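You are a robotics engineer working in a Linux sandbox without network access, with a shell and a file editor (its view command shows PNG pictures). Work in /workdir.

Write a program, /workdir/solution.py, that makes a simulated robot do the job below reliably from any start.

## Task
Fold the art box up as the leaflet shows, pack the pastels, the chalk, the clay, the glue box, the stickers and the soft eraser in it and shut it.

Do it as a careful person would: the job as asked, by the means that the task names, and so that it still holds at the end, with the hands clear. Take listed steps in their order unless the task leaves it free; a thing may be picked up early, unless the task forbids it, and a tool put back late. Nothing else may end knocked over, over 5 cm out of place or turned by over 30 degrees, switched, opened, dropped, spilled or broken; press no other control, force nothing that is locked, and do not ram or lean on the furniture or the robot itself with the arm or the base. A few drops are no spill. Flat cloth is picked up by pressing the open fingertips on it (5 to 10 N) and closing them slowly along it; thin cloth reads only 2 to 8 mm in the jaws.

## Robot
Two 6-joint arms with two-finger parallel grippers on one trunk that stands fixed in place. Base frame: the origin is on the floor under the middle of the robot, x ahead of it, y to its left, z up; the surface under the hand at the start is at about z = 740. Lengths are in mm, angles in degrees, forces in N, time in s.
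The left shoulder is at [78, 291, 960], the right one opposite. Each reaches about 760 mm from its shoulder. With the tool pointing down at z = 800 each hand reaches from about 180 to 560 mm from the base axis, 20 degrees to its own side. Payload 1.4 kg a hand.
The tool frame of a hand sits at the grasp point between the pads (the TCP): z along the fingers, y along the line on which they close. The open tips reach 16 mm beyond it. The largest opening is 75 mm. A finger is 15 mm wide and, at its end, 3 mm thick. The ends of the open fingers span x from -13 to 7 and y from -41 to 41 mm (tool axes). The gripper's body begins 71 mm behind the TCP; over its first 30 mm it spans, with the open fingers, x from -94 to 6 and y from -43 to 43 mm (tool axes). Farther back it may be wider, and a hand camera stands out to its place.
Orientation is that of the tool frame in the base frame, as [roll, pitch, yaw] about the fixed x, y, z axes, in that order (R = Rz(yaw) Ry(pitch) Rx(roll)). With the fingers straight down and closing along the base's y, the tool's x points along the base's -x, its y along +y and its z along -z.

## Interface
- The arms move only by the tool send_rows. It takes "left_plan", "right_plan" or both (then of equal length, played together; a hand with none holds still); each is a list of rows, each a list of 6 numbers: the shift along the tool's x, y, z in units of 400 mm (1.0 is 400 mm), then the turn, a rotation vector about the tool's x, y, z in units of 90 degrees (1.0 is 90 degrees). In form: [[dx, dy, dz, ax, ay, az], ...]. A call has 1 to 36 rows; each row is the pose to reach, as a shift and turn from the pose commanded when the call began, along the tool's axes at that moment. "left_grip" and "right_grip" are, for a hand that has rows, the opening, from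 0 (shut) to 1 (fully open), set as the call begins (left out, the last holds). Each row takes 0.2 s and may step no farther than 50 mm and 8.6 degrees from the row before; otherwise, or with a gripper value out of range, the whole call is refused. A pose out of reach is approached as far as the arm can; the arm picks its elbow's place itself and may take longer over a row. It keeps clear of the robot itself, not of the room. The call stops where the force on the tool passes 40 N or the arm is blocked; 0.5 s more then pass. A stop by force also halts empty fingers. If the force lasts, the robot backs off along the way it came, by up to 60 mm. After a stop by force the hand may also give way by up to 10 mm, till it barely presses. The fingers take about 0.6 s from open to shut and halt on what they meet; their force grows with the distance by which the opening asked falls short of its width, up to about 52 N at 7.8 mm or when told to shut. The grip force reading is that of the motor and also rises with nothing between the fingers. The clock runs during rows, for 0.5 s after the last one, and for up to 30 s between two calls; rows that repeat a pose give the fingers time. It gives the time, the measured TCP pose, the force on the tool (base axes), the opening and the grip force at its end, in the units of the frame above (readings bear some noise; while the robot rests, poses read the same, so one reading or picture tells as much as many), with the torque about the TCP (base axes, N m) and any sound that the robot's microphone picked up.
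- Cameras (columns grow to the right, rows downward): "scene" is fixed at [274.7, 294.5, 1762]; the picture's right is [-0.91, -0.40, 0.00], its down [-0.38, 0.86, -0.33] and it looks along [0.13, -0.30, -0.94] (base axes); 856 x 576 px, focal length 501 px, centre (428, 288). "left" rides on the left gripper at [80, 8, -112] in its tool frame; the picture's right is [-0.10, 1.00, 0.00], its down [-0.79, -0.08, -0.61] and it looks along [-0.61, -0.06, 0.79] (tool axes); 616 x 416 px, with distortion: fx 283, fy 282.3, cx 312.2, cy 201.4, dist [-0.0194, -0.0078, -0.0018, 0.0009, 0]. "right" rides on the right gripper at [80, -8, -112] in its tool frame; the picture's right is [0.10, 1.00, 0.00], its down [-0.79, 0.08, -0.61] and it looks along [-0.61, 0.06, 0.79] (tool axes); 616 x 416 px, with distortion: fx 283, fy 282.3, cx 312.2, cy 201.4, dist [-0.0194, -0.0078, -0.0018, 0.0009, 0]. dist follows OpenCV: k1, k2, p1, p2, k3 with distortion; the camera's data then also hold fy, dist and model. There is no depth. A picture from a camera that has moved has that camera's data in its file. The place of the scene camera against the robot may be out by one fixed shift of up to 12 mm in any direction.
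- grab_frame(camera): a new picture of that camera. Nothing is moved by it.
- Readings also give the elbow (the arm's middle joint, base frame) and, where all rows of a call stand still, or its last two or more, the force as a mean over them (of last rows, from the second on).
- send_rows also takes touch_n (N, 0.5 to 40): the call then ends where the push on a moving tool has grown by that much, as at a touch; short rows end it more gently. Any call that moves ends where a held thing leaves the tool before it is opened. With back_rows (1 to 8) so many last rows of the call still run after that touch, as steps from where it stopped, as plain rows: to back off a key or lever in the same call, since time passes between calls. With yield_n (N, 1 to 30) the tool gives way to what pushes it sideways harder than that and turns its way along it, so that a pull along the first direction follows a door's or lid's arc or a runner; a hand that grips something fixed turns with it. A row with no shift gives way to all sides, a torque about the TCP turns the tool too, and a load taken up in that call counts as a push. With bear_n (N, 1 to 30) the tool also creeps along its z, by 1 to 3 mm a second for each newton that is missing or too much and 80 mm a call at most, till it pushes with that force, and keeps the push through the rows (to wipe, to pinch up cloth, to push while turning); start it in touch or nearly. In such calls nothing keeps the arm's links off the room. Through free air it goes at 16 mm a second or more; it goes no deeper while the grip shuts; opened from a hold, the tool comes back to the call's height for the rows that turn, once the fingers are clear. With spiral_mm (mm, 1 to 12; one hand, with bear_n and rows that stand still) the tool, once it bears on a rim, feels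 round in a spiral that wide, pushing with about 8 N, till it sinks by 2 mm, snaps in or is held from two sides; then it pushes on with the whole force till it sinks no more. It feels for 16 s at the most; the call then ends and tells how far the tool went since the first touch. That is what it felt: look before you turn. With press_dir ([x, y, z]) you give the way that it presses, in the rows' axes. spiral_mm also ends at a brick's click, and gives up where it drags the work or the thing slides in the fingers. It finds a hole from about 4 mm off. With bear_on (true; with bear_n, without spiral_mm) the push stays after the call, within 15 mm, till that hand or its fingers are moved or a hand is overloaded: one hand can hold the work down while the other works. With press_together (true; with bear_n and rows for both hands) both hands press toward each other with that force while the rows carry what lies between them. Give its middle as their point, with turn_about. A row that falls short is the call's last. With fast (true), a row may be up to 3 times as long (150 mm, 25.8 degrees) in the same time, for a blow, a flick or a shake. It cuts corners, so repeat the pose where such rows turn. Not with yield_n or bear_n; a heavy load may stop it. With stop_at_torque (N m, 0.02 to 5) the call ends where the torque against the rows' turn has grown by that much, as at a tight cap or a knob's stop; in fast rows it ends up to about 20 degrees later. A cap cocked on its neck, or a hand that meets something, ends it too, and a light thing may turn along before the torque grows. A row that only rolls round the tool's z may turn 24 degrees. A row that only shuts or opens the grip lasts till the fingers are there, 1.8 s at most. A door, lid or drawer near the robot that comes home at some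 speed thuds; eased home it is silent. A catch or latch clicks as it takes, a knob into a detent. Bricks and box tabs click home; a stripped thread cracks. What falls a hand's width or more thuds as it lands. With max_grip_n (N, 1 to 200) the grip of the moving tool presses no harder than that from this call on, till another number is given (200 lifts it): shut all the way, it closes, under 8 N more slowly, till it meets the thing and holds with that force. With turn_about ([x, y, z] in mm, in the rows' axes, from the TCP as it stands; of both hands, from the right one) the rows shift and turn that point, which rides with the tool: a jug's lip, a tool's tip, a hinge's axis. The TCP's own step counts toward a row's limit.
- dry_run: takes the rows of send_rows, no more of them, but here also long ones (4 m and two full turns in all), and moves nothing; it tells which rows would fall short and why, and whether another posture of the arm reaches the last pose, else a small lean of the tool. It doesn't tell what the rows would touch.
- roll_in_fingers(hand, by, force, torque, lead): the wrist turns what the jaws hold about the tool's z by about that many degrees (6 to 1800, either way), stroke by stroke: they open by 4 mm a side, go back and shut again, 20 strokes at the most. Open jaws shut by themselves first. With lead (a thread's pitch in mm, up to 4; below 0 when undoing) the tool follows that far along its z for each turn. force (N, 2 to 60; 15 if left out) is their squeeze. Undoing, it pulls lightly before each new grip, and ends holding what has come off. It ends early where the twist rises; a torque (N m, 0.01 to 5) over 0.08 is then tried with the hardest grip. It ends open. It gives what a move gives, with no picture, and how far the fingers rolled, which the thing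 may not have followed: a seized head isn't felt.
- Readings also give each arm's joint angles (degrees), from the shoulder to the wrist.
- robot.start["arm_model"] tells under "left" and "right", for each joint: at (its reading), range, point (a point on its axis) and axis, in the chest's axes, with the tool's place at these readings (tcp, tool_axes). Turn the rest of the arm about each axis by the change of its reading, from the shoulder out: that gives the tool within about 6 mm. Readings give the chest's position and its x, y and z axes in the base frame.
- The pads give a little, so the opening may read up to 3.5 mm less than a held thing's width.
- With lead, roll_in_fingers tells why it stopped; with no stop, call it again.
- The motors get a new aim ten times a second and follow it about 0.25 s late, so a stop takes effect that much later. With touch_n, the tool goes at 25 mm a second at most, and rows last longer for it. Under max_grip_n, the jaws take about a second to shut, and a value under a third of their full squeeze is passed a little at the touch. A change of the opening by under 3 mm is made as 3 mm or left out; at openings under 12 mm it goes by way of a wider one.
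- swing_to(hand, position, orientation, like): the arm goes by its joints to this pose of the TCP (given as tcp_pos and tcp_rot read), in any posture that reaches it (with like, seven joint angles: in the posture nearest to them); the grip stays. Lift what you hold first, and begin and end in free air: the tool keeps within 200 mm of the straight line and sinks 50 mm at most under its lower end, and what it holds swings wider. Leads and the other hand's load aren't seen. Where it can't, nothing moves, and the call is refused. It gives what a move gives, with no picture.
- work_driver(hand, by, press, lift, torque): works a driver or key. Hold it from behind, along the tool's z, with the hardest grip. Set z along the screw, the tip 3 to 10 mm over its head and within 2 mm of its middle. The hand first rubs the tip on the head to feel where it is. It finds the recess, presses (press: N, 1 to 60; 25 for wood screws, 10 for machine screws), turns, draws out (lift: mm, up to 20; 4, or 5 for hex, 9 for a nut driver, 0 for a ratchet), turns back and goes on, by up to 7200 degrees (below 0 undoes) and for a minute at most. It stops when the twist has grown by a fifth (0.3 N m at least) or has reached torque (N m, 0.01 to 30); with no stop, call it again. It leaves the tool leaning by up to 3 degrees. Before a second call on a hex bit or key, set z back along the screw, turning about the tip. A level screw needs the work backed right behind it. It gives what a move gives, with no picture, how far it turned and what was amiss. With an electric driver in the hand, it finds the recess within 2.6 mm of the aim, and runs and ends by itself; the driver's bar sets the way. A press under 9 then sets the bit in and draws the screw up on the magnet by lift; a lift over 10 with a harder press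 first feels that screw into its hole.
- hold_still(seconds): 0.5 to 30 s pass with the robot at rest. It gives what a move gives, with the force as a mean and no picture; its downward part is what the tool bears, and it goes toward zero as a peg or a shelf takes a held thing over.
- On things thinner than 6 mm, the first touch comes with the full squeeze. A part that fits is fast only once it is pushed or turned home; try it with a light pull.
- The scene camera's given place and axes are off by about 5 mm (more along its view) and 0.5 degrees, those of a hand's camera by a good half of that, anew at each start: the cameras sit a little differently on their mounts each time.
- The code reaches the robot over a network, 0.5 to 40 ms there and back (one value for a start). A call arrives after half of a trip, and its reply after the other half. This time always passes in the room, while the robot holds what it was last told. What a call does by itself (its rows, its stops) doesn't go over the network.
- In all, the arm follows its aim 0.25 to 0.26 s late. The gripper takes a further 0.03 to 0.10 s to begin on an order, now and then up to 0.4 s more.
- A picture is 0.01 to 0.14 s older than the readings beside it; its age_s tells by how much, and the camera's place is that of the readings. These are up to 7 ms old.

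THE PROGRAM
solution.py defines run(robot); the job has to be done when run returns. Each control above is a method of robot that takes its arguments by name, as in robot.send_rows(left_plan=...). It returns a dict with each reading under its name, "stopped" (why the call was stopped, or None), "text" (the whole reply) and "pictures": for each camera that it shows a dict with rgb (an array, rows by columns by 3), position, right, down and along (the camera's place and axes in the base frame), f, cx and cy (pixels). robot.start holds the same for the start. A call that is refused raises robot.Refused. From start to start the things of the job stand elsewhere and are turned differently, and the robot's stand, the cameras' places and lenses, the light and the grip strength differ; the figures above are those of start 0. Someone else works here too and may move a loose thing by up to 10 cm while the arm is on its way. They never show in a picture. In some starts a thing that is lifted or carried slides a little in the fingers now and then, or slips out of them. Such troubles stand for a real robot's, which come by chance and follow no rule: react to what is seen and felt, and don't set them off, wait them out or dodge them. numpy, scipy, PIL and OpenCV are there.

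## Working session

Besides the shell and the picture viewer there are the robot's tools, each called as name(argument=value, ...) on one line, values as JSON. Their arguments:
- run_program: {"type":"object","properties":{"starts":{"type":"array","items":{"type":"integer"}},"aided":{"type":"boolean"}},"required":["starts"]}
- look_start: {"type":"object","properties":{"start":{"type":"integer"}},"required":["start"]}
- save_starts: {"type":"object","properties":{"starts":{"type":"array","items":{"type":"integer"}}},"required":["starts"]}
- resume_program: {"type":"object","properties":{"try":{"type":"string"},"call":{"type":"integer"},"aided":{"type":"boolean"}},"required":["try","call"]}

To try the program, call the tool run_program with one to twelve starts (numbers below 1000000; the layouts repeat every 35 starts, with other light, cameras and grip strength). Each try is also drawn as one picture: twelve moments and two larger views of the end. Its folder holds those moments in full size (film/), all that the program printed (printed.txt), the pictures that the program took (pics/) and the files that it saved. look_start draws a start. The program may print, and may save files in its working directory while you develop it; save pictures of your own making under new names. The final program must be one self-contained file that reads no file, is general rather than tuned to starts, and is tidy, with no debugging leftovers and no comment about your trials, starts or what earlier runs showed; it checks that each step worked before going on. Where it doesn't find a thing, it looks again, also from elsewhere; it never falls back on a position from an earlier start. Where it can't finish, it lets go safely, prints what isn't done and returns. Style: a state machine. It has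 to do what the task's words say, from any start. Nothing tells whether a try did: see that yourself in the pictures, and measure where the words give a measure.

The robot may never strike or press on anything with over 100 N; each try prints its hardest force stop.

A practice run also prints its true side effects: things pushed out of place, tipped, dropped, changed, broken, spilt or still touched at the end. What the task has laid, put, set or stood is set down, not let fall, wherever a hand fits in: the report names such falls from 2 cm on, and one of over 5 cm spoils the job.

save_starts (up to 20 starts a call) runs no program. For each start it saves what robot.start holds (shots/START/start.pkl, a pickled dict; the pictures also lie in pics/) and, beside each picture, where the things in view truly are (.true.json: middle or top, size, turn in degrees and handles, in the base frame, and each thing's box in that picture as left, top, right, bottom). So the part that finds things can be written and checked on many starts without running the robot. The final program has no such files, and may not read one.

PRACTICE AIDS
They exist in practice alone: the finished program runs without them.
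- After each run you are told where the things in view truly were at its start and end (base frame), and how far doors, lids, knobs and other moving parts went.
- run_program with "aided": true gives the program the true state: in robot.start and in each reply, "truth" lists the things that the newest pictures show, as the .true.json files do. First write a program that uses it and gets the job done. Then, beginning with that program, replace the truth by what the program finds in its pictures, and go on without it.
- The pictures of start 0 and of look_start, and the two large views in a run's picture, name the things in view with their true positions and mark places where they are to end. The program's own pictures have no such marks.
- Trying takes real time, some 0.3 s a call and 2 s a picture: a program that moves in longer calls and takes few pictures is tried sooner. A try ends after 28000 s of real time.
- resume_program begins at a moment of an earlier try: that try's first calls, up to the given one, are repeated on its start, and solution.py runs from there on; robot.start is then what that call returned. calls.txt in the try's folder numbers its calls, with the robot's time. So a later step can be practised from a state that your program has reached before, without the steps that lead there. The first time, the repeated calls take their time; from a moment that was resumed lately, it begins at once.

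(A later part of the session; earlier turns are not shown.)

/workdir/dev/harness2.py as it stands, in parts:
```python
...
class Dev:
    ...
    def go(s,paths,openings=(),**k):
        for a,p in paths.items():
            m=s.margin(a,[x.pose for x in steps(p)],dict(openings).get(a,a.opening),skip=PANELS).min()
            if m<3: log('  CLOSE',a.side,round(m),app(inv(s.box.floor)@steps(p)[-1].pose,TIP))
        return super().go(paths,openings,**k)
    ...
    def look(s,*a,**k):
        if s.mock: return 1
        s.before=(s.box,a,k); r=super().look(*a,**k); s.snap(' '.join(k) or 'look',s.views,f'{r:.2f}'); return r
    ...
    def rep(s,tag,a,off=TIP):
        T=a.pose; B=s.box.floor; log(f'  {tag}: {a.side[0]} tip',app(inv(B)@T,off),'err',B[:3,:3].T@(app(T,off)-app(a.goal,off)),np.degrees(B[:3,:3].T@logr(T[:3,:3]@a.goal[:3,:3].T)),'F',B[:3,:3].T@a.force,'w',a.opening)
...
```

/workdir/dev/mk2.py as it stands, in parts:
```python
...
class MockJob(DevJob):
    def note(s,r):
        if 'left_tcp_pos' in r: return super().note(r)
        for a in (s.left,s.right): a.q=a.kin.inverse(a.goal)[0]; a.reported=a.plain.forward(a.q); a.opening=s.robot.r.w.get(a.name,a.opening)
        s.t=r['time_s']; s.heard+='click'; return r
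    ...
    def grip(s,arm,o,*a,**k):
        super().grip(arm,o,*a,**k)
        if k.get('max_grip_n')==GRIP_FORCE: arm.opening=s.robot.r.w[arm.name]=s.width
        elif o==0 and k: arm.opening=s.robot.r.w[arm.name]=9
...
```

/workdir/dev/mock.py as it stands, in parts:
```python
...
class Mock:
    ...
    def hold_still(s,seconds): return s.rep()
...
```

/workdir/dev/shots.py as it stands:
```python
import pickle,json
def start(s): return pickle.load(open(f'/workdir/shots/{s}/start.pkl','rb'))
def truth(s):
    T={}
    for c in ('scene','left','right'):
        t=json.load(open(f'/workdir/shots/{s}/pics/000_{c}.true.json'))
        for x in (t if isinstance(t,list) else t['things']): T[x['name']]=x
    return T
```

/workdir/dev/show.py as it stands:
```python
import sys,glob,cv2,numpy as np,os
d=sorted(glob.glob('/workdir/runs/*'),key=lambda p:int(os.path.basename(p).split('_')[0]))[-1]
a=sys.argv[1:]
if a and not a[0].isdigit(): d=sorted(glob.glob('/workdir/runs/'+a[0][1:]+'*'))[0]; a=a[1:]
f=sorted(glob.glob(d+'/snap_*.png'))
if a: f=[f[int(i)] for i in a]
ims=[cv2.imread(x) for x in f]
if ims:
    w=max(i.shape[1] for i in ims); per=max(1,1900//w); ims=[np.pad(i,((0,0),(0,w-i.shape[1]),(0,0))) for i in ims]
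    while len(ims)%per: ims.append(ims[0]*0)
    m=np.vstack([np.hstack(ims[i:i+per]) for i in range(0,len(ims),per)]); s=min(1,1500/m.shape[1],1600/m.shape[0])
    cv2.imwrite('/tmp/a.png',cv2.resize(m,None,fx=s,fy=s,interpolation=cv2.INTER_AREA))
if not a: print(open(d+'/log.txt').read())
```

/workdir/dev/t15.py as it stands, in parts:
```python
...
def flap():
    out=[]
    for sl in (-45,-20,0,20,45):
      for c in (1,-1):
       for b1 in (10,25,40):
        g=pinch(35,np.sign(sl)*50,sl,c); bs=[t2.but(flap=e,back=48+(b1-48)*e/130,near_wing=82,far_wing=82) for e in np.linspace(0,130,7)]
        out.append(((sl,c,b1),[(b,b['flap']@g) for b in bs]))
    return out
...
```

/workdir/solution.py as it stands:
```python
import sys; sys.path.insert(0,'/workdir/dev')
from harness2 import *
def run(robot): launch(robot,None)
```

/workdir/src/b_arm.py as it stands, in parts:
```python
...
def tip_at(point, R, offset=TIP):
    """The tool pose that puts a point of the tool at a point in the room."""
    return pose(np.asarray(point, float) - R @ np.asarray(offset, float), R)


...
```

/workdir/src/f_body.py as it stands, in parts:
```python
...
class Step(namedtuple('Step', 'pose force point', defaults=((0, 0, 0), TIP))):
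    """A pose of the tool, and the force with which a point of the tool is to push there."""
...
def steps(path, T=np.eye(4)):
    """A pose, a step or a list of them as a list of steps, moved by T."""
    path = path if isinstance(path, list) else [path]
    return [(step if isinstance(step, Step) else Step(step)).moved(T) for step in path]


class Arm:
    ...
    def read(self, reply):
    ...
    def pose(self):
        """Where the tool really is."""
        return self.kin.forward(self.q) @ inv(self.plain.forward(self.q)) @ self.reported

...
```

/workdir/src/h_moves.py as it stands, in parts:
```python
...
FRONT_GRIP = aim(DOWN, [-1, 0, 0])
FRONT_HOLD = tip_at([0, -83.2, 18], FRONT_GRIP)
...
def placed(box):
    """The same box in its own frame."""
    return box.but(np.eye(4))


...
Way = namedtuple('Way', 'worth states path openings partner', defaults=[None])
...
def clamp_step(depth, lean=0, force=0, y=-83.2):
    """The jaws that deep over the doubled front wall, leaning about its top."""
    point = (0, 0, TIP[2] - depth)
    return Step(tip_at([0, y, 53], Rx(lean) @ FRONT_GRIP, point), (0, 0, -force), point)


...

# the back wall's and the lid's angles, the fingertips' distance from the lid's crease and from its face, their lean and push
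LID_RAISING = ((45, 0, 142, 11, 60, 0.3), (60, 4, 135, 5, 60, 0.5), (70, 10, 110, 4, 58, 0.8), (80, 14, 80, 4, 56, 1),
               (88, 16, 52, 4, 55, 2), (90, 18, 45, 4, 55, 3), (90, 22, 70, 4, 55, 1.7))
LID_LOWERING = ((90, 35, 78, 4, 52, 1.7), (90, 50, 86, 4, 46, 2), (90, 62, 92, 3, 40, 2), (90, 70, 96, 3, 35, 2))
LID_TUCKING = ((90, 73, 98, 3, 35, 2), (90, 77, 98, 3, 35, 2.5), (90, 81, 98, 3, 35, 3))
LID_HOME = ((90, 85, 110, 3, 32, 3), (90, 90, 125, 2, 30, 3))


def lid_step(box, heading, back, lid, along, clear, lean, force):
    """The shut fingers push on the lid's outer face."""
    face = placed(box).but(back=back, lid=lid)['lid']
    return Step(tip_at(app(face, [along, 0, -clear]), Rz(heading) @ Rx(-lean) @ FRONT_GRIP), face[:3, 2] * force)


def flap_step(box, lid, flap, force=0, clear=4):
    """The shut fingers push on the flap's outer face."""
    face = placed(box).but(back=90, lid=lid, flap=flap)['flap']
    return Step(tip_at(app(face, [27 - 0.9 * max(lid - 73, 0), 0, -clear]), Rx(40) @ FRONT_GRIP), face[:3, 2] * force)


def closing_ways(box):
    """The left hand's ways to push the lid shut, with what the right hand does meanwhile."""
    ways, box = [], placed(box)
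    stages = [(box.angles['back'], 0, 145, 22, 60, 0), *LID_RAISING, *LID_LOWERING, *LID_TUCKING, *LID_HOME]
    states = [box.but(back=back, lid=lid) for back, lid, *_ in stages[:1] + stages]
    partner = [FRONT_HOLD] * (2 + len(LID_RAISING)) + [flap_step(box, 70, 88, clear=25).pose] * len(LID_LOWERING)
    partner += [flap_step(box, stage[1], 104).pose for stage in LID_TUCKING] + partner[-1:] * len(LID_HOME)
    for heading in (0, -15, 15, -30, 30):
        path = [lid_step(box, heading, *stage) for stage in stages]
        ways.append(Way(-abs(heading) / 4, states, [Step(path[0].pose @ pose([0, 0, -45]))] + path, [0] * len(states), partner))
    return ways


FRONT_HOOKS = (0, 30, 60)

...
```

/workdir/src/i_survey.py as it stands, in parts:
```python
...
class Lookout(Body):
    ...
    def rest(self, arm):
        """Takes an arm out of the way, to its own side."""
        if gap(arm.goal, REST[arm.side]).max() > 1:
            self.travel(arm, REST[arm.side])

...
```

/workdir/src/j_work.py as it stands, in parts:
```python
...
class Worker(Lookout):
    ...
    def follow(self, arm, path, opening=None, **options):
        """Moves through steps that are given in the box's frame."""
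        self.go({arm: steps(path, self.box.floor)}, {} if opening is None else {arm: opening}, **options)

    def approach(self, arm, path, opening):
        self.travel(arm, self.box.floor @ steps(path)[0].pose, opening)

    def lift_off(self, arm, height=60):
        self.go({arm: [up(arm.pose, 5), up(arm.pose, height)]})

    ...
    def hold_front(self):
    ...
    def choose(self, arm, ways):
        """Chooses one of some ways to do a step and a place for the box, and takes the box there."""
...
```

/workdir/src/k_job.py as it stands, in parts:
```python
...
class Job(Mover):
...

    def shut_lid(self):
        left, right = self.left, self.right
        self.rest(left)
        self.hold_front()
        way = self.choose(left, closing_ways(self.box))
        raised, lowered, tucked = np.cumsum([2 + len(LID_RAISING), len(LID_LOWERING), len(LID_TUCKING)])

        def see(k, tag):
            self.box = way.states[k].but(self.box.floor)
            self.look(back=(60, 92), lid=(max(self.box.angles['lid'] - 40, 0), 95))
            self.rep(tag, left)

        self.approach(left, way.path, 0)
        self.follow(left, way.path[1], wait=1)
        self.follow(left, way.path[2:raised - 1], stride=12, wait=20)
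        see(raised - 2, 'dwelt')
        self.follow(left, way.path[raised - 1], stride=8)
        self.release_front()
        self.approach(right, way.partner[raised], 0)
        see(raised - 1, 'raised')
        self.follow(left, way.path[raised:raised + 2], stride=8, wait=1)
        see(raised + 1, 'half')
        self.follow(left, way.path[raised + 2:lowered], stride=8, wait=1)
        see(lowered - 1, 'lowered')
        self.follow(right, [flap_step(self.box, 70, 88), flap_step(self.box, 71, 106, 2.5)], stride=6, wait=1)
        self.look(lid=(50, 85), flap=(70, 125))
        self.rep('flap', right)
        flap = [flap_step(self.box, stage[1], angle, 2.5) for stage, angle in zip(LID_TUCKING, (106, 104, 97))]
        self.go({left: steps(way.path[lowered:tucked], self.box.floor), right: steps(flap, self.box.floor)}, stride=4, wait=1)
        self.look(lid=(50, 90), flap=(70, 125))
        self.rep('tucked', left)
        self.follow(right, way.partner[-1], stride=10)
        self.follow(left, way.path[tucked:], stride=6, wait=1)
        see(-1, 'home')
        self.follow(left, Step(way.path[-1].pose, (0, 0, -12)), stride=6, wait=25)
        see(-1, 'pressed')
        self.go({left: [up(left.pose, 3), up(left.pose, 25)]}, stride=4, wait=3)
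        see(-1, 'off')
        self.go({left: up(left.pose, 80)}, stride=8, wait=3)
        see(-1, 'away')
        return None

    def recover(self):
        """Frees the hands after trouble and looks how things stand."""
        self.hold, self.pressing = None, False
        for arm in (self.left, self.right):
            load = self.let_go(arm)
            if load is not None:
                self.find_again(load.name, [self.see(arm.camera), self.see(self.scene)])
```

View /tmp/a.png

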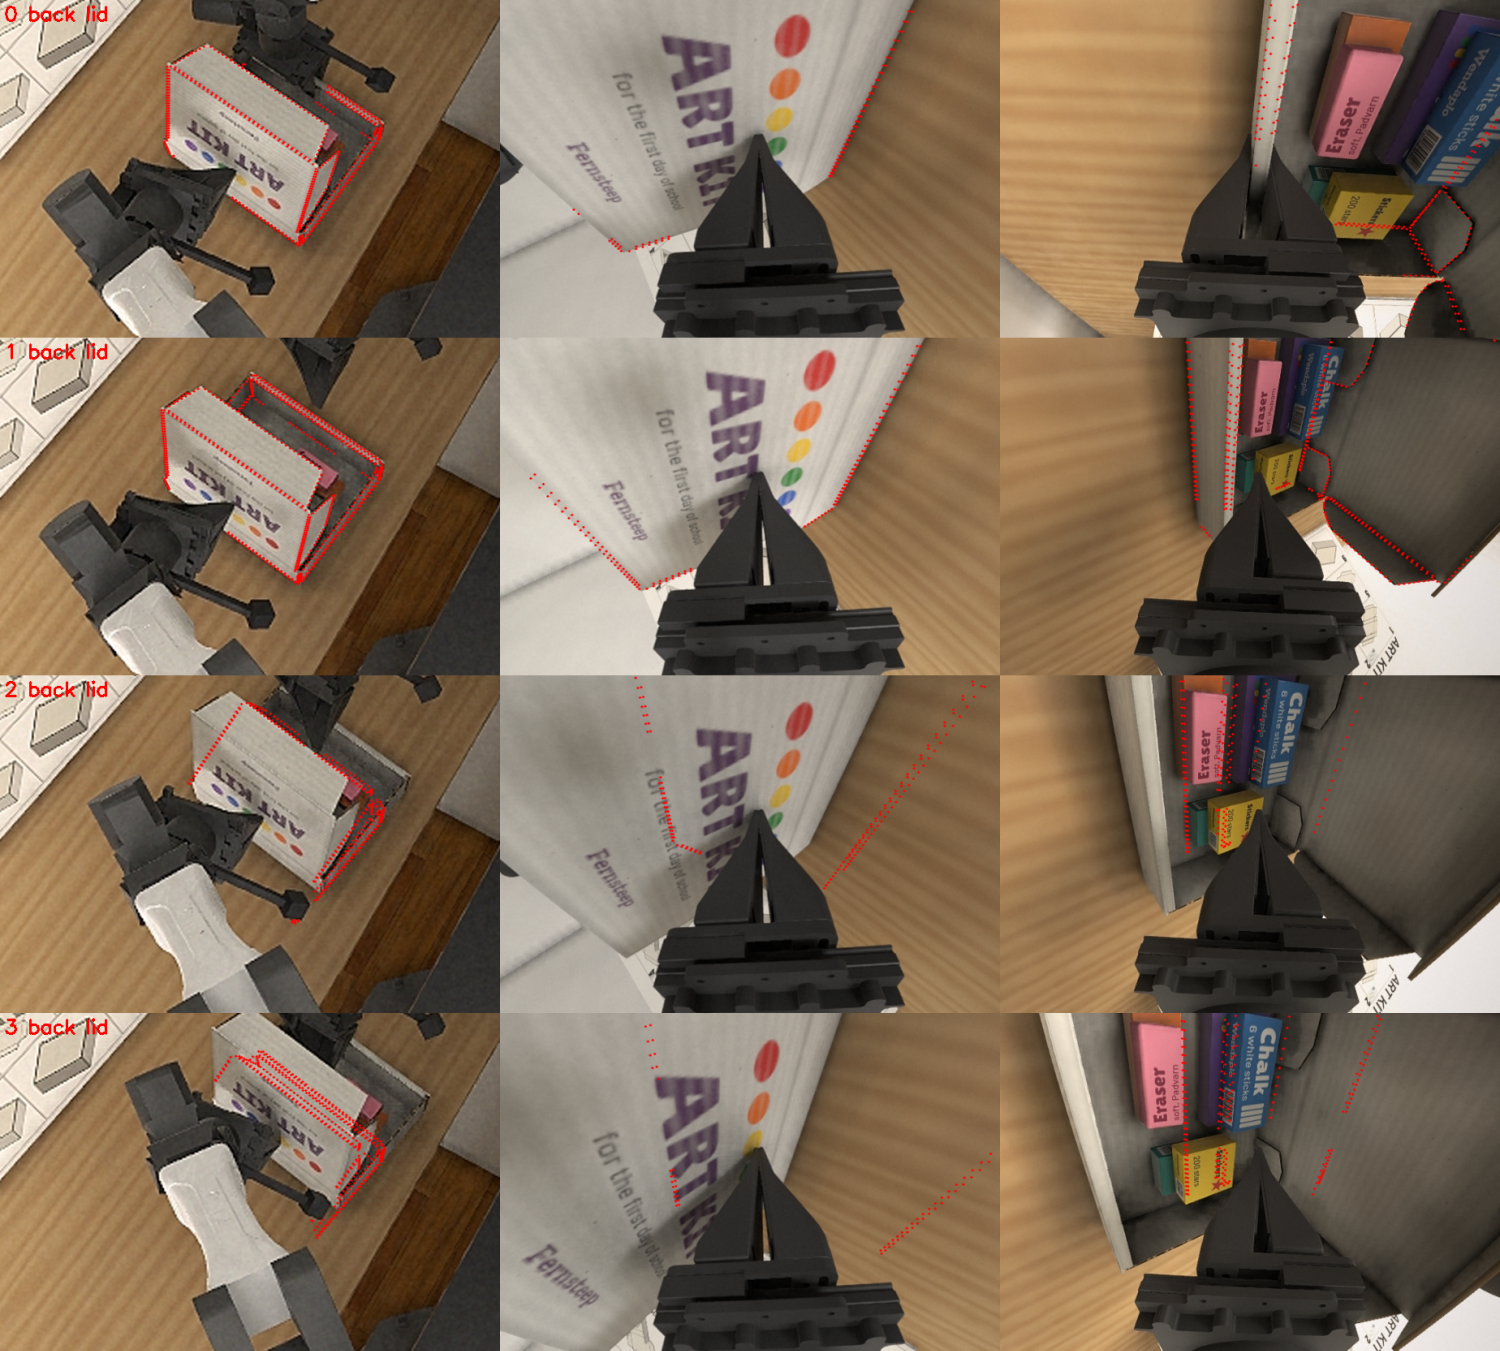

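```bash
cd /workdir; python3 - <<'E'
p='src/h_moves.py'; s=open(p).read()
a=s.index("# the back wall's and the lid's angles"); b=s.index("FRONT_HOOKS = ")
s=s[:a]+'''# the back wall's and the lid's angles, the fingertips' distance from the lid's crease and from its face, their lean and push
LID_RAISING = ((45, 0, 142, 11, 60, 0.3), (60, 4, 135, 5, 60, 0.5), (70, 8, 110, 4, 58, 0.8), (80, 10, 85, 4, 56, 1),
               (90, 12, 70, 4, 55, 1.5))
LID_LOWERING = ((90, 22, 75, 4, 55, 2.2), (90, 35, 82, 4, 52, 2.7), (90, 50, 92, 4, 46, 3.2), (90, 62, 104, 3, 40, 3.5))
LID_TUCKING = ((90, 70, 110, 3, 35, 5.5), (90, 76, 112, 3, 35, 7.5), (90, 82, 112, 3, 35, 8))
LID_HOME = ((90, 90, 112, 2, 35, 8),)
HORN_OPENING, HORN_LEAN = 18, 35


def lid_step(box, heading, back, lid, along, clear, lean, force):
    """The shut fingers push on the lid's outer face."""
    face = placed(box).but(back=back, lid=lid)['lid']
    return Step(tip_at(app(face, [along, 0, -clear]), Rz(heading) @ Rx(-lean) @ FRONT_GRIP), face[:3, 2] * force)


def horn_step(depth, push=0, press=0):
    """The leaning jaws straddle the front wall: one finger stops the box, and the other is a shoehorn for the flap."""
    point = (0, HORN_OPENING / 2, TIP[2] - depth)
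    return Step(tip_at([0, -78.4, 54.5], Rx(HORN_LEAN) @ FRONT_GRIP, point), (0, push, -press), point)


def closing_ways(box):
    """The left hand's ways to push the lid shut, with what the right hand does meanwhile."""
    ways, box = [], placed(box)
    stages = [(box.angles['back'], 0, 145, 22, 60, 0), *LID_RAISING, *LID_LOWERING, *LID_TUCKING, *LID_HOME]
    states = [box.but(back=back, lid=lid) for back, lid, *_ in stages[:1] + stages]
    partner = [FRONT_HOLD] * (2 + len(LID_RAISING)) + [horn_step(8).pose] * len(LID_LOWERING + LID_TUCKING) + [horn_step(-30).pose]
    for heading in (0, -15, 15, -30, 30):
        path = [lid_step(box, heading, *stage) for stage in stages]
        ways.append(Way(-abs(heading) / 4, states, [Step(path[0].pose @ pose([0, 0, -45]))] + path, [0] * len(states), partner))
    return ways


'''+s[b:]
open(p,'w').write(s)
p='src/k_job.py'; s=open(p).read()
a=s.index("    def shut_lid"); b=s.index("    def recover")
s=s[:a]+'''    def shut_lid(self):
        left, right = self.left, self.right
        self.rest(left)
        self.hold_front()
        way = self.choose(left, closing_ways(self.box))
        raised, lowered, tucked = np.cumsum([2 + len(LID_RAISING), len(LID_LOWERING), len(LID_TUCKING)])

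        def see(k, tag):
            self.box = way.states[k].but(self.box.floor)
            self.look(back=(60, 92), lid=(max(self.box.angles['lid'] - 40, 0), 95))
            self.rep(tag, left)
            self.rep(tag, right)

        def push(stages, **options):
            horn = [horn_step(8, -step.force[1], 6) for step in stages]
            self.go({left: steps(stages, self.box.floor), right: steps(horn, self.box.floor)}, **options)

        self.approach(left, way.path, 0)
        self.follow(left, way.path[1], wait=1)
        self.follow(left, way.path[2:raised], stride=12, wait=20)
        self.grip(right, HORN_OPENING)
        self.hold = None
        self.follow(right, [clamp_step(12), horn_step(6), horn_step(8, 1.5, 6)], stride=8, wait=1)
        see(raised - 1, 'raised')
        push(way.path[raised:raised + 2], stride=8, wait=1)
        see(raised + 1, 'half')
        push(way.path[raised + 2:lowered], stride=8, wait=1)
        see(lowered - 1, 'lowered')
        push(way.path[lowered:tucked], stride=6, wait=1)
        see(tucked - 1, 'tucked')
        self.follow(right, [horn_step(8), horn_step(-30)], stride=8)
        self.follow(left, way.path[tucked:], stride=6, wait=1)
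        see(-1, 'home')
        for seconds in (3, 30):
            self.follow(left, Step(way.path[-1].pose, (0, 0, -12)), stride=6, wait=1)
            self.note(self.robot.hold_still(seconds=seconds))
            see(-1, 'pressed')
            self.go({left: [up(left.pose, 3), up(left.pose, 25), up(left.pose, 70)]}, stride=6, wait=3)
            see(-1, 'away')
            self.follow(left, way.path[-1], stride=6)
        self.go({left: [up(left.pose, 3), up(left.pose, 25), up(left.pose, 70)]}, stride=6, wait=3)
        return None

'''+s[b:]
open(p,'w').write(s)
E
cd dev; python3 mk2.py - shut_lid 053_start1
```

```text
resume 053_start1 call 462
resume /workdir/runs/053_start1/k2_shut_lid_809.30.pkl 809.3
  front: r tip [ -0.4 -83.4  18. ] err [-0.4 -0.2 -0. ] [-0.   0.1 -0. ] F [ 1.4  0.9 -0.1] w 9
plan 8
  raised: l tip [  0.1  75.9 122.5] err [ 0.1 -0.   0.1] [-0. -0.  0.] F [ 0.2 -0.1 -0.7] w 2
  raised: r tip [ -0.4 -81.3  42.7] err [-0.4 -0.1 -0.1] [-0.   0.1 -0. ] F [ 1.4  0.9 -0.1] w 18.0
  half: l tip [  0.1  42.8 122.6] err [ 0.1 -0.   0.1] [-0. -0.  0.] F [ 0.2 -0.1 -0.7] w 2
  half: r tip [ -0.4 -81.3  42.7] err [-0.4 -0.1 -0.1] [-0.   0.1 -0. ] F [ 1.4  0.9 -0.1] w 18.0
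  lowered: l tip [  0.1  -3.9 104.7] err [ 0.1 -0.   0.1] [-0. -0.  0.] F [ 0.2 -0.1 -0.7] w 2
  lowered: r tip [ -0.4 -81.3  42.7] err [-0.4 -0.1 -0.1] [-0.   0.1 -0. ] F [ 1.4  0.9 -0.1] w 18.0
  tucked: l tip [  0.1 -24.   71.7] err [ 0.1 -0.1  0.1] [-0. -0.  0.] F [ 0.2 -0.1 -0.7] w 2
  tucked: r tip [ -0.4 -81.3  42.7] err [-0.4 -0.1 -0.1] [-0.   0.1 -0. ] F [ 1.4  0.9 -0.1] w 18.0
  home: l tip [  0.1 -25.5  55.2] err [ 0.1 -0.1  0.1] [-0. -0.  0.] F [ 0.2 -0.1 -0.7] w 2
  home: r tip [  -0.4 -103.    73.9] err [-0.4 -0.1 -0.1] [-0.   0.1 -0. ] F [ 1.4  0.9 -0.1] w 18.0
               ~~~~~~~~~~~~~~~~^^
  File "/workdir/src/k_job.py", line 253, in shut_lid
    self.note(self.robot.hold_still(seconds=seconds))
              ^^^^^^^^^^^^^^^^^^^^^
  File "/workdir/dev/harness2.py", line 16, in __getattr__
    f=getattr(s.r,k)
AttributeError: 'Mock' object has no attribute 'hold_still'
```

```bash
cd /workdir/dev; sed -i 's/^    def swing_to(s,\*\*k): return dict(stopped=None,text=.., *time_s=s.t)/&\n    def hold_still(s,seconds): s.t+=seconds; return dict(stopped=None,text="",time_s=s.t)/' mk2.py; python3 mk2.py - shut_lid 053_start1 | tail -3
```

```text
plan 8
== None at call 485, 906 s, cpu 0.2
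 mock ok
```

resume_program(try="053_start1", call=462, aided=true)

```text
start 1: the program ran to its end; ended at 913 s after 50 calls; force stops 0; side effects: none; picture: runs/055_start1/film.png
truly, at the start (base frame, mm): art box middle [451.0, -93.0, 741.0], turned -18.0 degrees; pastels middle [402.0, 380.0, 748.0], turned -176.0 degrees; art box inside top [452.0, -92.0, 743.0], turned -18.0 degrees; chalk middle [520.0, 353.0, 750.0], turned -43.0 degrees; clay middle [404.0, 477.0, 749.0], turned 125.0 degrees; glue box middle [311.0, -371.0, 750.0], turned -176.0 degrees; stickers middle [406.0, -365.0, 750.0], turned 68.0 degrees; soft eraser middle [561.0, -368.0, 748.0], turned -144.0 degrees; art box left front ear middle [294.0, -160.0, 741.0], turned to -0.0 degrees (shut 90.0, open 0.0); art box left side middle [329.0, -53.0, 741.0], turned to 0.0 degrees (shut 90.0, open 0.0); art box front wall middle [416.0, -201.0, 741.0], turned to -0.0 degrees (shut 90.0, open 0.0); art box wall top middle [406.0, -229.0, 741.0], turned to -0.0 degrees (shut 90.0, open 0.0); art box inner wall middle [397.0, -257.0, 741.0], turned to -0.0 degrees (shut 90.0, open 0.0); art box left back ear middle [365.0, 54.0, 741.0], turned to 0.0 degrees (shut 90.0, open 0.0); art box back wall middle [486.0, 14.0, 741.0], turned to -0.0 degrees (shut 90.0, open 0.0); art box right front ear middle [537.0, -240.0, 741.0], turned to -0.0 degrees (shut 90.0, open 0.0)
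truly, at the end (base frame, mm): art box middle [418.0, -97.0, 741.0], turned -7.0 degrees; art box wall top middle [409.0, -180.0, 795.0], turned to 79.6 degrees (shut 90.0, open 0.0); art box lid flap middle [410.0, -171.0, 791.0], turned to 91.4 degrees (shut 90.0, open 0.0); art box inner wall middle [409.0, -176.0, 770.0], turned to 99.4 degrees (shut 90.0, open 0.0); art box front wall middle [408.0, -183.0, 768.0], turned to 89.6 degrees (shut 90.0, open 0.0); art box lid middle [419.0, -89.0, 804.0], turned to 86.2 degrees (shut 90.0, open 0.0); art box back wall middle [429.0, -9.0, 768.0], turned to 87.1 degrees (shut 90.0, open 0.0); art box left lid wing middle [322.0, -83.0, 784.0], turned to 88.0 degrees (shut 90.0, open 0.0); art box left back ear middle [356.0, -6.0, 768.0], turned to 89.4 degrees (shut 90.0, open 0.0); art box left side middle [318.0, -85.0, 768.0], turned to 89.7 degrees (shut 90.0, open 0.0); art kit leaflet middle [786.0, -81.0, 873.0], turned -96.0 degrees
truly, parts that move: art box left front ear turns from 90 (shut) to 0 (open) degrees: -0 at the start, -0 to 89.6 on the way, 89.6 at the end; art box left side turns from 90 (shut) to 0 (open) degrees: 0 at the start, 0 to 89.7 on the way, 89.7 at the end; art box front wall turns from 90 (shut) to 0 (open) degrees: -0 at the start, -0 to 90 on the way, 89.6 at the end; art box wall top turns from 90 (shut) to 0 (open) degrees: -0 at the start, -0 to 80.2 on the way, 79.6 at the end; art box inner wall turns from 90 (shut) to 0 (open) degrees: -0 at the start, -0 to 100.3 on the way, 99.4 at the end; art box left back ear turns from 90 (shut) to 0 (open) degrees: 0 at the start, 0 to 92.1 on the way, 89.4 at the end; art box back wall turns from 90 (shut) to 0 (open) degrees: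 -0 at the start, -0 to 90.6 on the way, 87.1 at the end; art box right front ear turns from 90 (shut) to 0 (open) degrees: -0 at the start, -0 to -0 on the way, -0 at the end
```

```bash
cd /workdir; cut -c1-210 runs/055_start1/log.txt; cd dev; python3 show.py r055_start1 1 3 5 6
```

```text
resume /workdir/runs/053_start1/k2_shut_lid_809.30.pkl 809.5
  CLOSE right 0 [  0.  -83.2  18. ]
  front: r tip [  0.5 -82.7  19.5] err [0.5 0.5 1.5] [-0.1 -0.2  0.1] F [-0.9 -0.7  0. ] w 8.7
plan 8
SNAP 0 back lid 0.80 [421. -59.] -5 err [ 0.2  0.9 -0.2] tilt 0 top=85/80 inner=94/100 back=91 lid=9
  raised: l tip [ -1.3  76.1 123.5] err [-1.6  0.1  0.8] [-0.4  0.  -0.4] F [-0.1  1.6  0.7] w 0.0
  raised: r tip [ -2.1 -82.1  39.7] err [-2.3 -1.3 -2.7] [-1.5  0.1  0.2] F [ 0.1 -1.7  7.1] w 17.4
SNAP 1 back lid 0.76 [420. -60.] -5 err [-0.1  0.5 -0. ] tilt 1 top=85/80 inner=94/100 back=90 lid=33
  half: l tip [ -0.3  46.9 118.3] err [-0.8  2.7 -4.1] [ 0.6 -0.1  0.2] F [-0.8  2.5  0.9] w 0.0
  half: r tip [ -2.1 -80.9  40.2] err [-2.2 -0.9 -2.8] [-1.1  0.1  0.3] F [ 0.1 -1.8  6. ] w 17.4
SNAP 2 back lid 0.82 [421. -59.] -5 err [-0.1  0.8 -0.1] tilt 1 top=85/80 inner=94/100 back=92 lid=62
  lowered: l tip [-3.6  4.6 94.8] err [-3.5  8.7 -9.8] [1.6 1.  0.6] F [-1.   1.4  0.5] w 0.0
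  lowered: r tip [ -1.8 -82.3  40.2] err [-1.8 -0.8 -2.6] [-1.3  0.2  0.2] F [-0.8  0.2  5.3] w 17.1
  OFF left [60.   5.1] call 483 [32.2 47.4 77.9 35.7 64.7 49.3] [34.6 53.  79.7 31.9 68.2 50. ]
SNAP 3 back lid 0.87 [421. -60.] -5 err [ 0.1 -0.2 -0.1] tilt 0 top=85/80 inner=94/100 back=89 lid=71 flap=89/93
  tucked: l tip [-3.6  2.7 85.6] err [-3.4 25.4 13.9] [2.4 2.4 0.9] F [-2.  11.1 17.5] w 0.0
  tucked: r tip [ -1.2 -81.8  39.9] err [-1.2 -1.9 -2.8] [-1.4  0.3 -0.1] F [ 0.8 -0.1  5.9] w 17.4
  OFF right [19.8  3.9] call 487 [  4.5  31.9 110.2  27.8  59.2  12.5] [  4.3  30.3 109.5  28.5  55.6  12.5]
SNAP 4 back lid 0.53 [418. -58.] -6 err [-1.4 31.8  0.2] tilt 0 top=85/80 inner=94/100 back=88 lid=87/92 flap=89/100
  home: l tip [ -0.5 -21.5  51. ] err [-3.5  6.1 -4. ] [1.3 0.8 0.1] F [-1.2  1.   9. ] w 0.0
  home: r tip [   0.  -108.9   65.4] err [-3.7 -3.7 -8.3] [-1.4  0.6 -0.1] F [-1.9 -0.3 -0.7] w 19.1
SNAP 5 back lid 0.52 [418. -58.] -6 err  tilt None top=85/80 inner=94/100 back=88/90 lid=88/92 flap=89/100
  pressed: l tip [ -1.  -20.7  50. ] err [-1.1  4.9 -5.1] [1.5 0.5 0.6] F [-0.2  0.8 13.9] w 0.0
  pressed: r tip [   0.5 -108.5   66.4] err [-3.2 -3.1 -7.5] [-1.3  0.5  0. ] F [ 0.3 -0.6 -0.6] w 19.1
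SNAP 6 back lid 0.45 [419. -59.] -6 err [-0.2 31.4  0.2] tilt 0 front=87/90 top=85/80 inner=94/100 back=62/87 lid=89
  away: l tip [ -3.4 -20.  115.1] err [-1.3  0.1 -5. ] [-0.2  0.5 -0. ] F [-0.3 -0.2 -0. ] w 0.0
  away: r tip [   0.5 -107.7   67. ] err [-2.3 -2.9 -6.9] [-1.2  0.4  0. ] F [-0.8 -0.2 -1.2] w 19.1
  OFF left [46.  5.] call 501 [34.1 51.  79.  31.6 65.6 49.7] [34.4 54.9 80.5 30.3 68.7 49.1]
  OFF left [71.5 10. ] call 502 [33.9 51.1 79.3 31.3 65.  49.6] [34.4 56.5 81.4 32.1 71.1 48.5]
SNAP 7 back lid 0.50 [420. -59.] -6 err [-0.5 31.1  0.2] tilt 0 top=85/80 inner=94/99 back=87/90 lid=88/92
  pressed: l tip [-11.8 -10.   51.2] err [-11.3  14.6  -3.8] [3.1 3.  0.3] F [-2.1  3.6 15.4] w 0.0
  pressed: r tip [   1.8 -106.3   69. ] err [-0.7 -2.3 -4.8] [-1.   0.1  0. ] F [ 0.9 -0.6 -0.9] w 19.1
SNAP 8 back lid 0.45 [420. -61.] -6 err [-0.2 29.9  0.6] tilt 0 top=85/80 inner=94/99 back=60/87 lid=90/86
  away: l tip [-13.   -8.1 116.3] err [-0.8  0.6 -4.9] [-0.1  0.6 -0. ] F [-1.  -0.3 -0.5] w 0.0
  away: r tip [   0.9 -104.9   69.3] err [-0.5 -2.2 -4.5] [-0.9 -0.   0. ] F [-0.4 -0.1 -0.7] w 19.1
  OFF left [45.4  4.8] call 511 [34.  51.  78.8 32.3 65.5 49.8] [34.6 55.2 80.1 30.3 68.8 49.6]
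== None at call 512, 913 s, cpu 3.0
```

View /tmp/a.png

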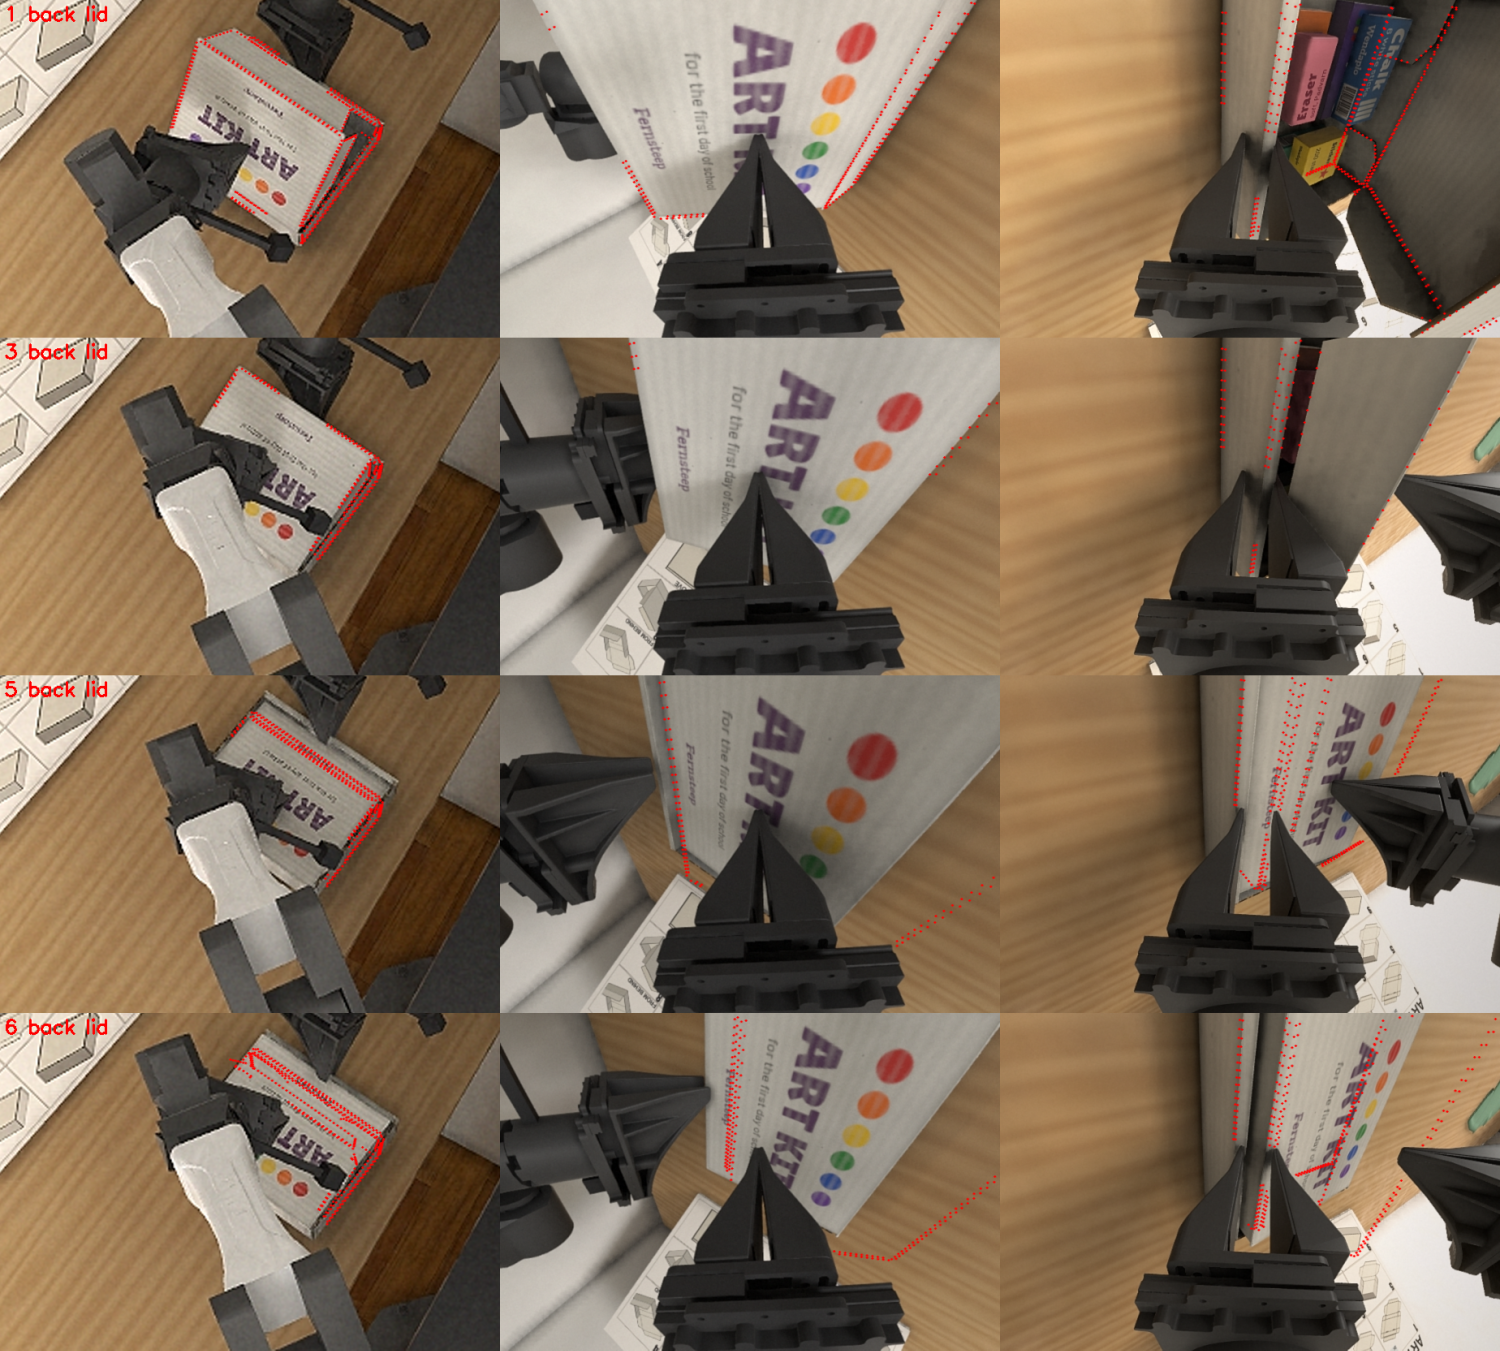

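```bash
cd /workdir; ls runs/055_start1/film; python3 -c "
import cv2
im=cv2.imread('runs/055_start1/film.png'); print(im.shape)
h=im.shape[0]; cv2.imwrite('/tmp/a.png',im[int(h*.55):])"
```

```text
00_808s.png
01_834s.png
02_836s.png
03_839s.png
04_842s.png
05_846s.png
06_846s.png
07_852s.png
08_859s.png
09_896s.png
10_903s.png
11_913s.png
(1000, 1280, 3)
```

View /tmp/a.png

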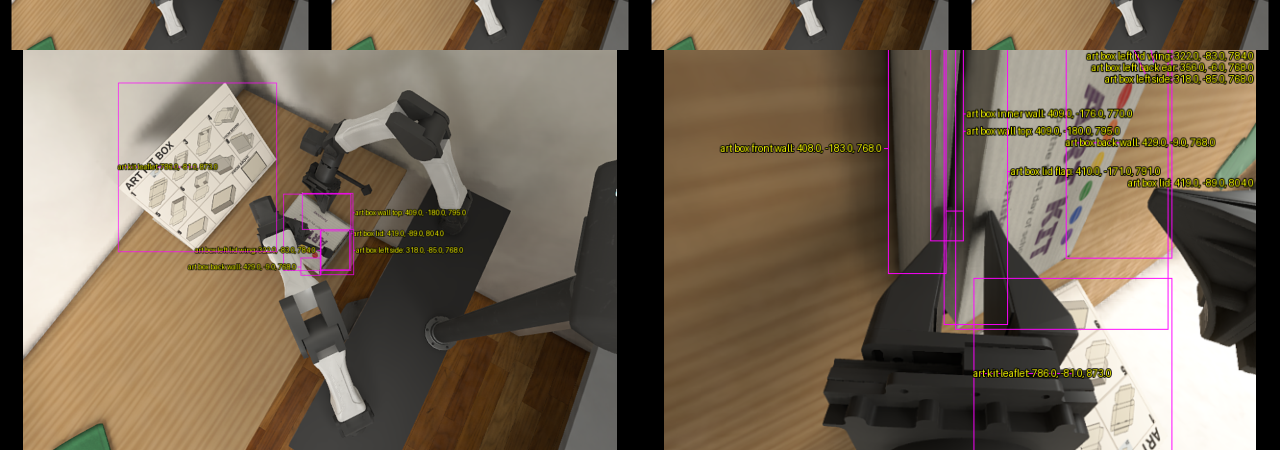

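```bash
cd /workdir; python3 - <<'E'
p='src/h_moves.py'; s=open(p).read()
a=s.index("LID_LOWERING = "); b=s.index("def lid_step")
s=s[:a]+'''LID_LOWERING = ((90, 22, 75, 4, 55, 1.8), (90, 35, 85, 4, 52, 1.9), (90, 50, 100, 4, 46, 1.9), (90, 63, 112, 3, 40, 1.9))
LID_TUCKING = ((90, 70, 116, 3, 35, 5), (90, 78, 118, 3, 35, 8))
HORN_OPENING, HORN_LEANS = 21, (44, 20)


'''+s[b:]
a=s.index("def horn_step"); b=s.index("FRONT_HOOKS = ")
s=s[:a]+'''def horn_step(lean, depth=8, push=0, press=0):
    """The leaning jaws straddle the front wall: one finger stops the box, and the other is a shoehorn for the flap."""
    point = (0, HORN_OPENING / 2, TIP[2] - depth)
    return Step(tip_at([0, -78.4, 54.5], Rx(lean) @ FRONT_GRIP, point), (0, push, -press), point)


def closing_ways(box):
    """The left hand's ways to push the lid shut, with what the right hand does meanwhile."""
    ways, box = [], placed(box)
    stages = [(box.angles['back'], 0, 145, 22, 60, 0), *LID_RAISING, *LID_LOWERING, *LID_TUCKING, (90, 90, 118, 2, 35, 0)]
    states = [box.but(back=back, lid=lid) for back, lid, *_ in stages[:1] + stages]
    far, steep = (horn_step(lean).pose for lean in HORN_LEANS)
    partner = [FRONT_HOLD] * (2 + len(LID_RAISING)) + [far] * len(LID_LOWERING) + [steep] * len(LID_TUCKING) + [far @ pose([0, 0, -35])]
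    for heading in (0, -15, 15, -30, 30):
        path = [lid_step(box, heading, *stage) for stage in stages]
        ways.append(Way(-abs(heading) / 4, states, [Step(path[0].pose @ pose([0, 0, -45]))] + path, [0] * len(states), partner))
    return ways


'''+s[b:]
open(p,'w').write(s)
p='src/k_job.py'; s=open(p).read()
a=s.index("        def push(stages"); b=s.index("    def recover")
s=s[:a]+'''        def push(stages, horns, **options):
            self.go({left: steps(stages, self.box.floor), right: steps(horns, self.box.floor)}, **options)

        far, steep = HORN_LEANS
        self.approach(left, way.path, 0)
        self.follow(left, way.path[1], wait=1)
        self.follow(left, way.path[2:raised], stride=12, wait=20)
        self.grip(right, HORN_OPENING)
        self.hold = None
        self.follow(right, [clamp_step(12), horn_step(far, 6), horn_step(far, 8, 1.5, 5)], stride=8, wait=1)
        push(way.path[raised:lowered], horn_step(far, 8, 1.5, 5), stride=8, wait=1)
        see(lowered - 1, 'lowered')
        self.follow(right, [horn_step(far), horn_step(steep)], turn=4, wait=1)
        self.look(lid=(45, 80), flap=(70, 125))
        self.rep('steep', right)
        self.follow(left, way.path[lowered:tucked], stride=5, wait=2)
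        see(tucked - 1, 'tucked')
        T = inv(self.box.floor) @ left.pose
        push(Step(up(T, -10), (0, 0, -7)), horn_step(far), turn=4, wait=1)
        self.look(lid=(60, 92), flap=(70, 125))
        self.follow(right, way.partner[-1], stride=8)
        home = up(T, 55 - app(T, TIP)[2])
        self.follow(left, Step(home, (0, 0, -9)), stride=6, wait=25)
        see(-1, 'pressed')
        self.follow(left, [home, up(home, 15)], stride=3)
        self.lift_off(left)
        see(-1, 'away')
        return None

'''+s[b:]
open(p,'w').write(s)
E
cd dev; python3 mk2.py - shut_lid 053_start1 | tail
```

```text
resume 053_start1 call 462
resume /workdir/runs/053_start1/k2_shut_lid_809.30.pkl 809.3
plan 8
== None at call 479, 858 s, cpu 0.2
 mock ok
```

resume_program(try="053_start1", call=462, aided=true)

```text
start 1: the program ran to its end; ended at 849 s after 26 calls; force stops 0; side effects: art box lid is still touched; picture: runs/056_start1/film.png
truly, at the start (base frame, mm): art box middle [451.0, -93.0, 741.0], turned -18.0 degrees; pastels middle [402.0, 380.0, 748.0], turned -176.0 degrees; art box inside top [452.0, -92.0, 743.0], turned -18.0 degrees; chalk middle [520.0, 353.0, 750.0], turned -43.0 degrees; clay middle [404.0, 477.0, 749.0], turned 125.0 degrees; glue box middle [311.0, -371.0, 750.0], turned -176.0 degrees; stickers middle [406.0, -365.0, 750.0], turned 68.0 degrees; soft eraser middle [561.0, -368.0, 748.0], turned -144.0 degrees; art box left front ear middle [294.0, -160.0, 741.0], turned to -0.0 degrees (shut 90.0, open 0.0); art box left side middle [329.0, -53.0, 741.0], turned to 0.0 degrees (shut 90.0, open 0.0); art box front wall middle [416.0, -201.0, 741.0], turned to -0.0 degrees (shut 90.0, open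 0.0); art box wall top middle [406.0, -229.0, 741.0], turned to -0.0 degrees (shut 90.0, open 0.0); art box inner wall middle [397.0, -257.0, 741.0], turned to -0.0 degrees (shut 90.0, open 0.0); art box left back ear middle [365.0, 54.0, 741.0], turned to 0.0 degrees (shut 90.0, open 0.0); art box back wall middle [486.0, 14.0, 741.0], turned to -0.0 degrees (shut 90.0, open 0.0); art box right front ear middle [537.0, -240.0, 741.0], turned to -0.0 degrees (shut 90.0, open 0.0)
truly, at the end (base frame, mm): art box middle [420.0, -66.0, 741.0], turned -5.0 degrees; art box lid middle [421.0, -59.0, 793.0], turned to 93.1 degrees (shut 90.0, open 0.0); art box wall top middle [412.0, -149.0, 795.0], turned to 79.8 degrees (shut 90.0, open 0.0); art box front wall middle [412.0, -153.0, 768.0], turned to 89.6 degrees (shut 90.0, open 0.0); art box inner wall middle [413.0, -145.0, 770.0], turned to 99.3 degrees (shut 90.0, open 0.0); art box lid flap middle [413.0, -141.0, 769.0], turned to 87.4 degrees (shut 90.0, open 0.0); art box back wall middle [428.0, 21.0, 768.0], turned to 88.1 degrees (shut 90.0, open 0.0); art box left lid wing middle [323.0, -53.0, 772.0], turned to 88.0 degrees (shut 90.0, open 0.0); art box left side middle [319.0, -56.0, 768.0], turned to 89.7 degrees (shut 90.0, open 0.0); art box right side middle [521.0, -76.0, 768.0], turned to 89.7 degrees (shut 90.0, open 0.0); art box left back ear middle [356.0, 24.0, 768.0], turned to 89.8 degrees (shut 90.0, open 0.0); art kit leaflet middle [786.0, -81.0, 873.0], turned -96.0 degrees
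truly, parts that move: art box left front ear turns from 90 (shut) to 0 (open) degrees: -0 at the start, -0 to 89.6 on the way, 89.6 at the end; art box left side turns from 90 (shut) to 0 (open) degrees: 0 at the start, 0 to 89.7 on the way, 89.7 at the end; art box front wall turns from 90 (shut) to 0 (open) degrees: -0 at the start, -0 to 89.9 on the way, 89.6 at the end; art box wall top turns from 90 (shut) to 0 (open) degrees: -0 at the start, -0 to 80.3 on the way, 79.8 at the end; art box inner wall turns from 90 (shut) to 0 (open) degrees: -0 at the start, -0 to 100.2 on the way, 99.3 at the end; art box left back ear turns from 90 (shut) to 0 (open) degrees: 0 at the start, 0 to 90.1 on the way, 89.8 at the end; art box back wall turns from 90 (shut) to 0 (open) degrees: -0 at the start, -0 to 90.5 on the way, 88.1 at the end; art box right front ear turns from 90 (shut) to 0 (open) degrees: -0 at the start, -0 to -0 on the way, -0 at the end
```

```bash
cd /workdir; cut -c1-210 runs/056_start1/log.txt; cd dev; python3 show.py r056_start1 0 1 2 5
```

```text
resume /workdir/runs/053_start1/k2_shut_lid_809.30.pkl 809.5
  CLOSE right 1 [  0.  -83.2  18. ]
  front: r tip [  0.4 -82.4  19.3] err [0.4 0.8 1.3] [-0.  -0.1  0.1] F [0.2 0.  0.6] w 8.7
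plan 8
SNAP 0 back lid 0.78 [420. -58.] -5 err [-0.2  0.9 -0.1] tilt 0 top=85/80 inner=94/99 back=91 lid=62
  lowered: l tip [ -0.7  -6.5 101.7] err [-1.5  5.4 -4.9] [1.2 0.4 0.3] F [0.1 1.6 1.4] w 0.0
  lowered: r tip [ -0.9 -81.9  40.3] err [-1.5 -1.5 -1. ] [-1.3  0.   0.1] F [-2.  -1.9  4.9] w 20.9
SNAP 1 lid flap 0.87 [421. -58.] -5 err [0.1 1.4 0.1] tilt 0 top=85/80 inner=94/99 lid=62 flap=98
  steep: r tip [ -2.3 -85.7  40.7] err [-1.8  0.3 -2.5] [ 0.4  0.3 -0.1] F [-0.   0.1 -0.4] w 20.6
  OFF left [32.3  4.8] call 480 [34.2 49.9 77.9 31.4 66.5 50.8] [35.  52.4 78.6 32.9 67.7 50.5]
SNAP 2 back lid 0.85 [421. -57.] -5 err [-0.2  3.1 -0. ] tilt 0 top=85/80 inner=94/99 back=93/90 lid=80/84 flap=89/106
  tucked: l tip [ -2.2 -16.7  66. ] err [ -2.4  12.1 -14.6] [3.1 0.8 0.8] F [0.8 2.3 7.2] w 0.0
  tucked: r tip [ -1.6 -87.1  40.6] err [-1.3 -0.4 -2.7] [ 0.1  0.2 -0.1] F [-0.2 -0.8 -1. ] w 20.6
SNAP 3 lid flap 0.87 [420. -57.] -5 err [-0.4  2.9  0.1] tilt 0 top=85/80 inner=94/99 back=91/88 lid=88/91 flap=72/122
   >> ['stopped in row 4 (right hand): the held thing left the tool; the commanded pose is now the measured one']
TROUBLE shut_lid an arm was stopped in row 4 (right hand): the held thing left the tool; the commanded pose is now the measured one
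               ~~~~~~~~~~~~~~~~^^
  File "/workdir/src/k_job.py", line 251, in shut_lid
    self.follow(right, way.partner[-1], stride=8)
    ~~~~~~~~~~~^^^^^^^^^^^^^^^^^^^^^^^^^^^^^^^^^^
  File "/workdir/src/j_work.py", line 12, in follow
    self.go({arm: steps(path, self.box.floor)}, {} if opening is None else {arm: opening}, **options)
    ~~~~~~~^^^^^^^^^^^^^^^^^^^^^^^^^^^^^^^^^^^^^^^^^^^^^^^^^^^^^^^^^^^^^^^^^^^^^^^^^^^^^^^^^^^^^^^^^^
  File "/workdir/dev/harness2.py", line 57, in go
    return super().go(paths,openings,**k)
           ~~~~~~~~~~^^^^^^^^^^^^^^^^^^^^
  File "/workdir/src/f_body.py", line 204, in go
    self.play(commands, dict(openings), **options)
    ~~~~~~~~~^^^^^^^^^^^^^^^^^^^^^^^^^^^^^^^^^^^^^
  File "/workdir/dev/harness2.py", line 59, in play
    super().play(commands,*a,**k)
    ~~~~~~~~~~~~^^^^^^^^^^^^^^^^^
  File "/workdir/src/f_body.py", line 230, in play
    raise Trouble(f"an arm was {reply['stopped']}") if reply['stopped'] else FellShort('a move fell short')
lib.Trouble: an arm was stopped in row 4 (right hand): the held thing left the tool; the commanded pose is now the measured one
Traceback (most recent call last):
  File "/workdir/dev/show.py", line 6, in <module>
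    if a: f=[f[int(i)] for i in a]
             ~^^^^^^^^
IndexError: list index out of range
```

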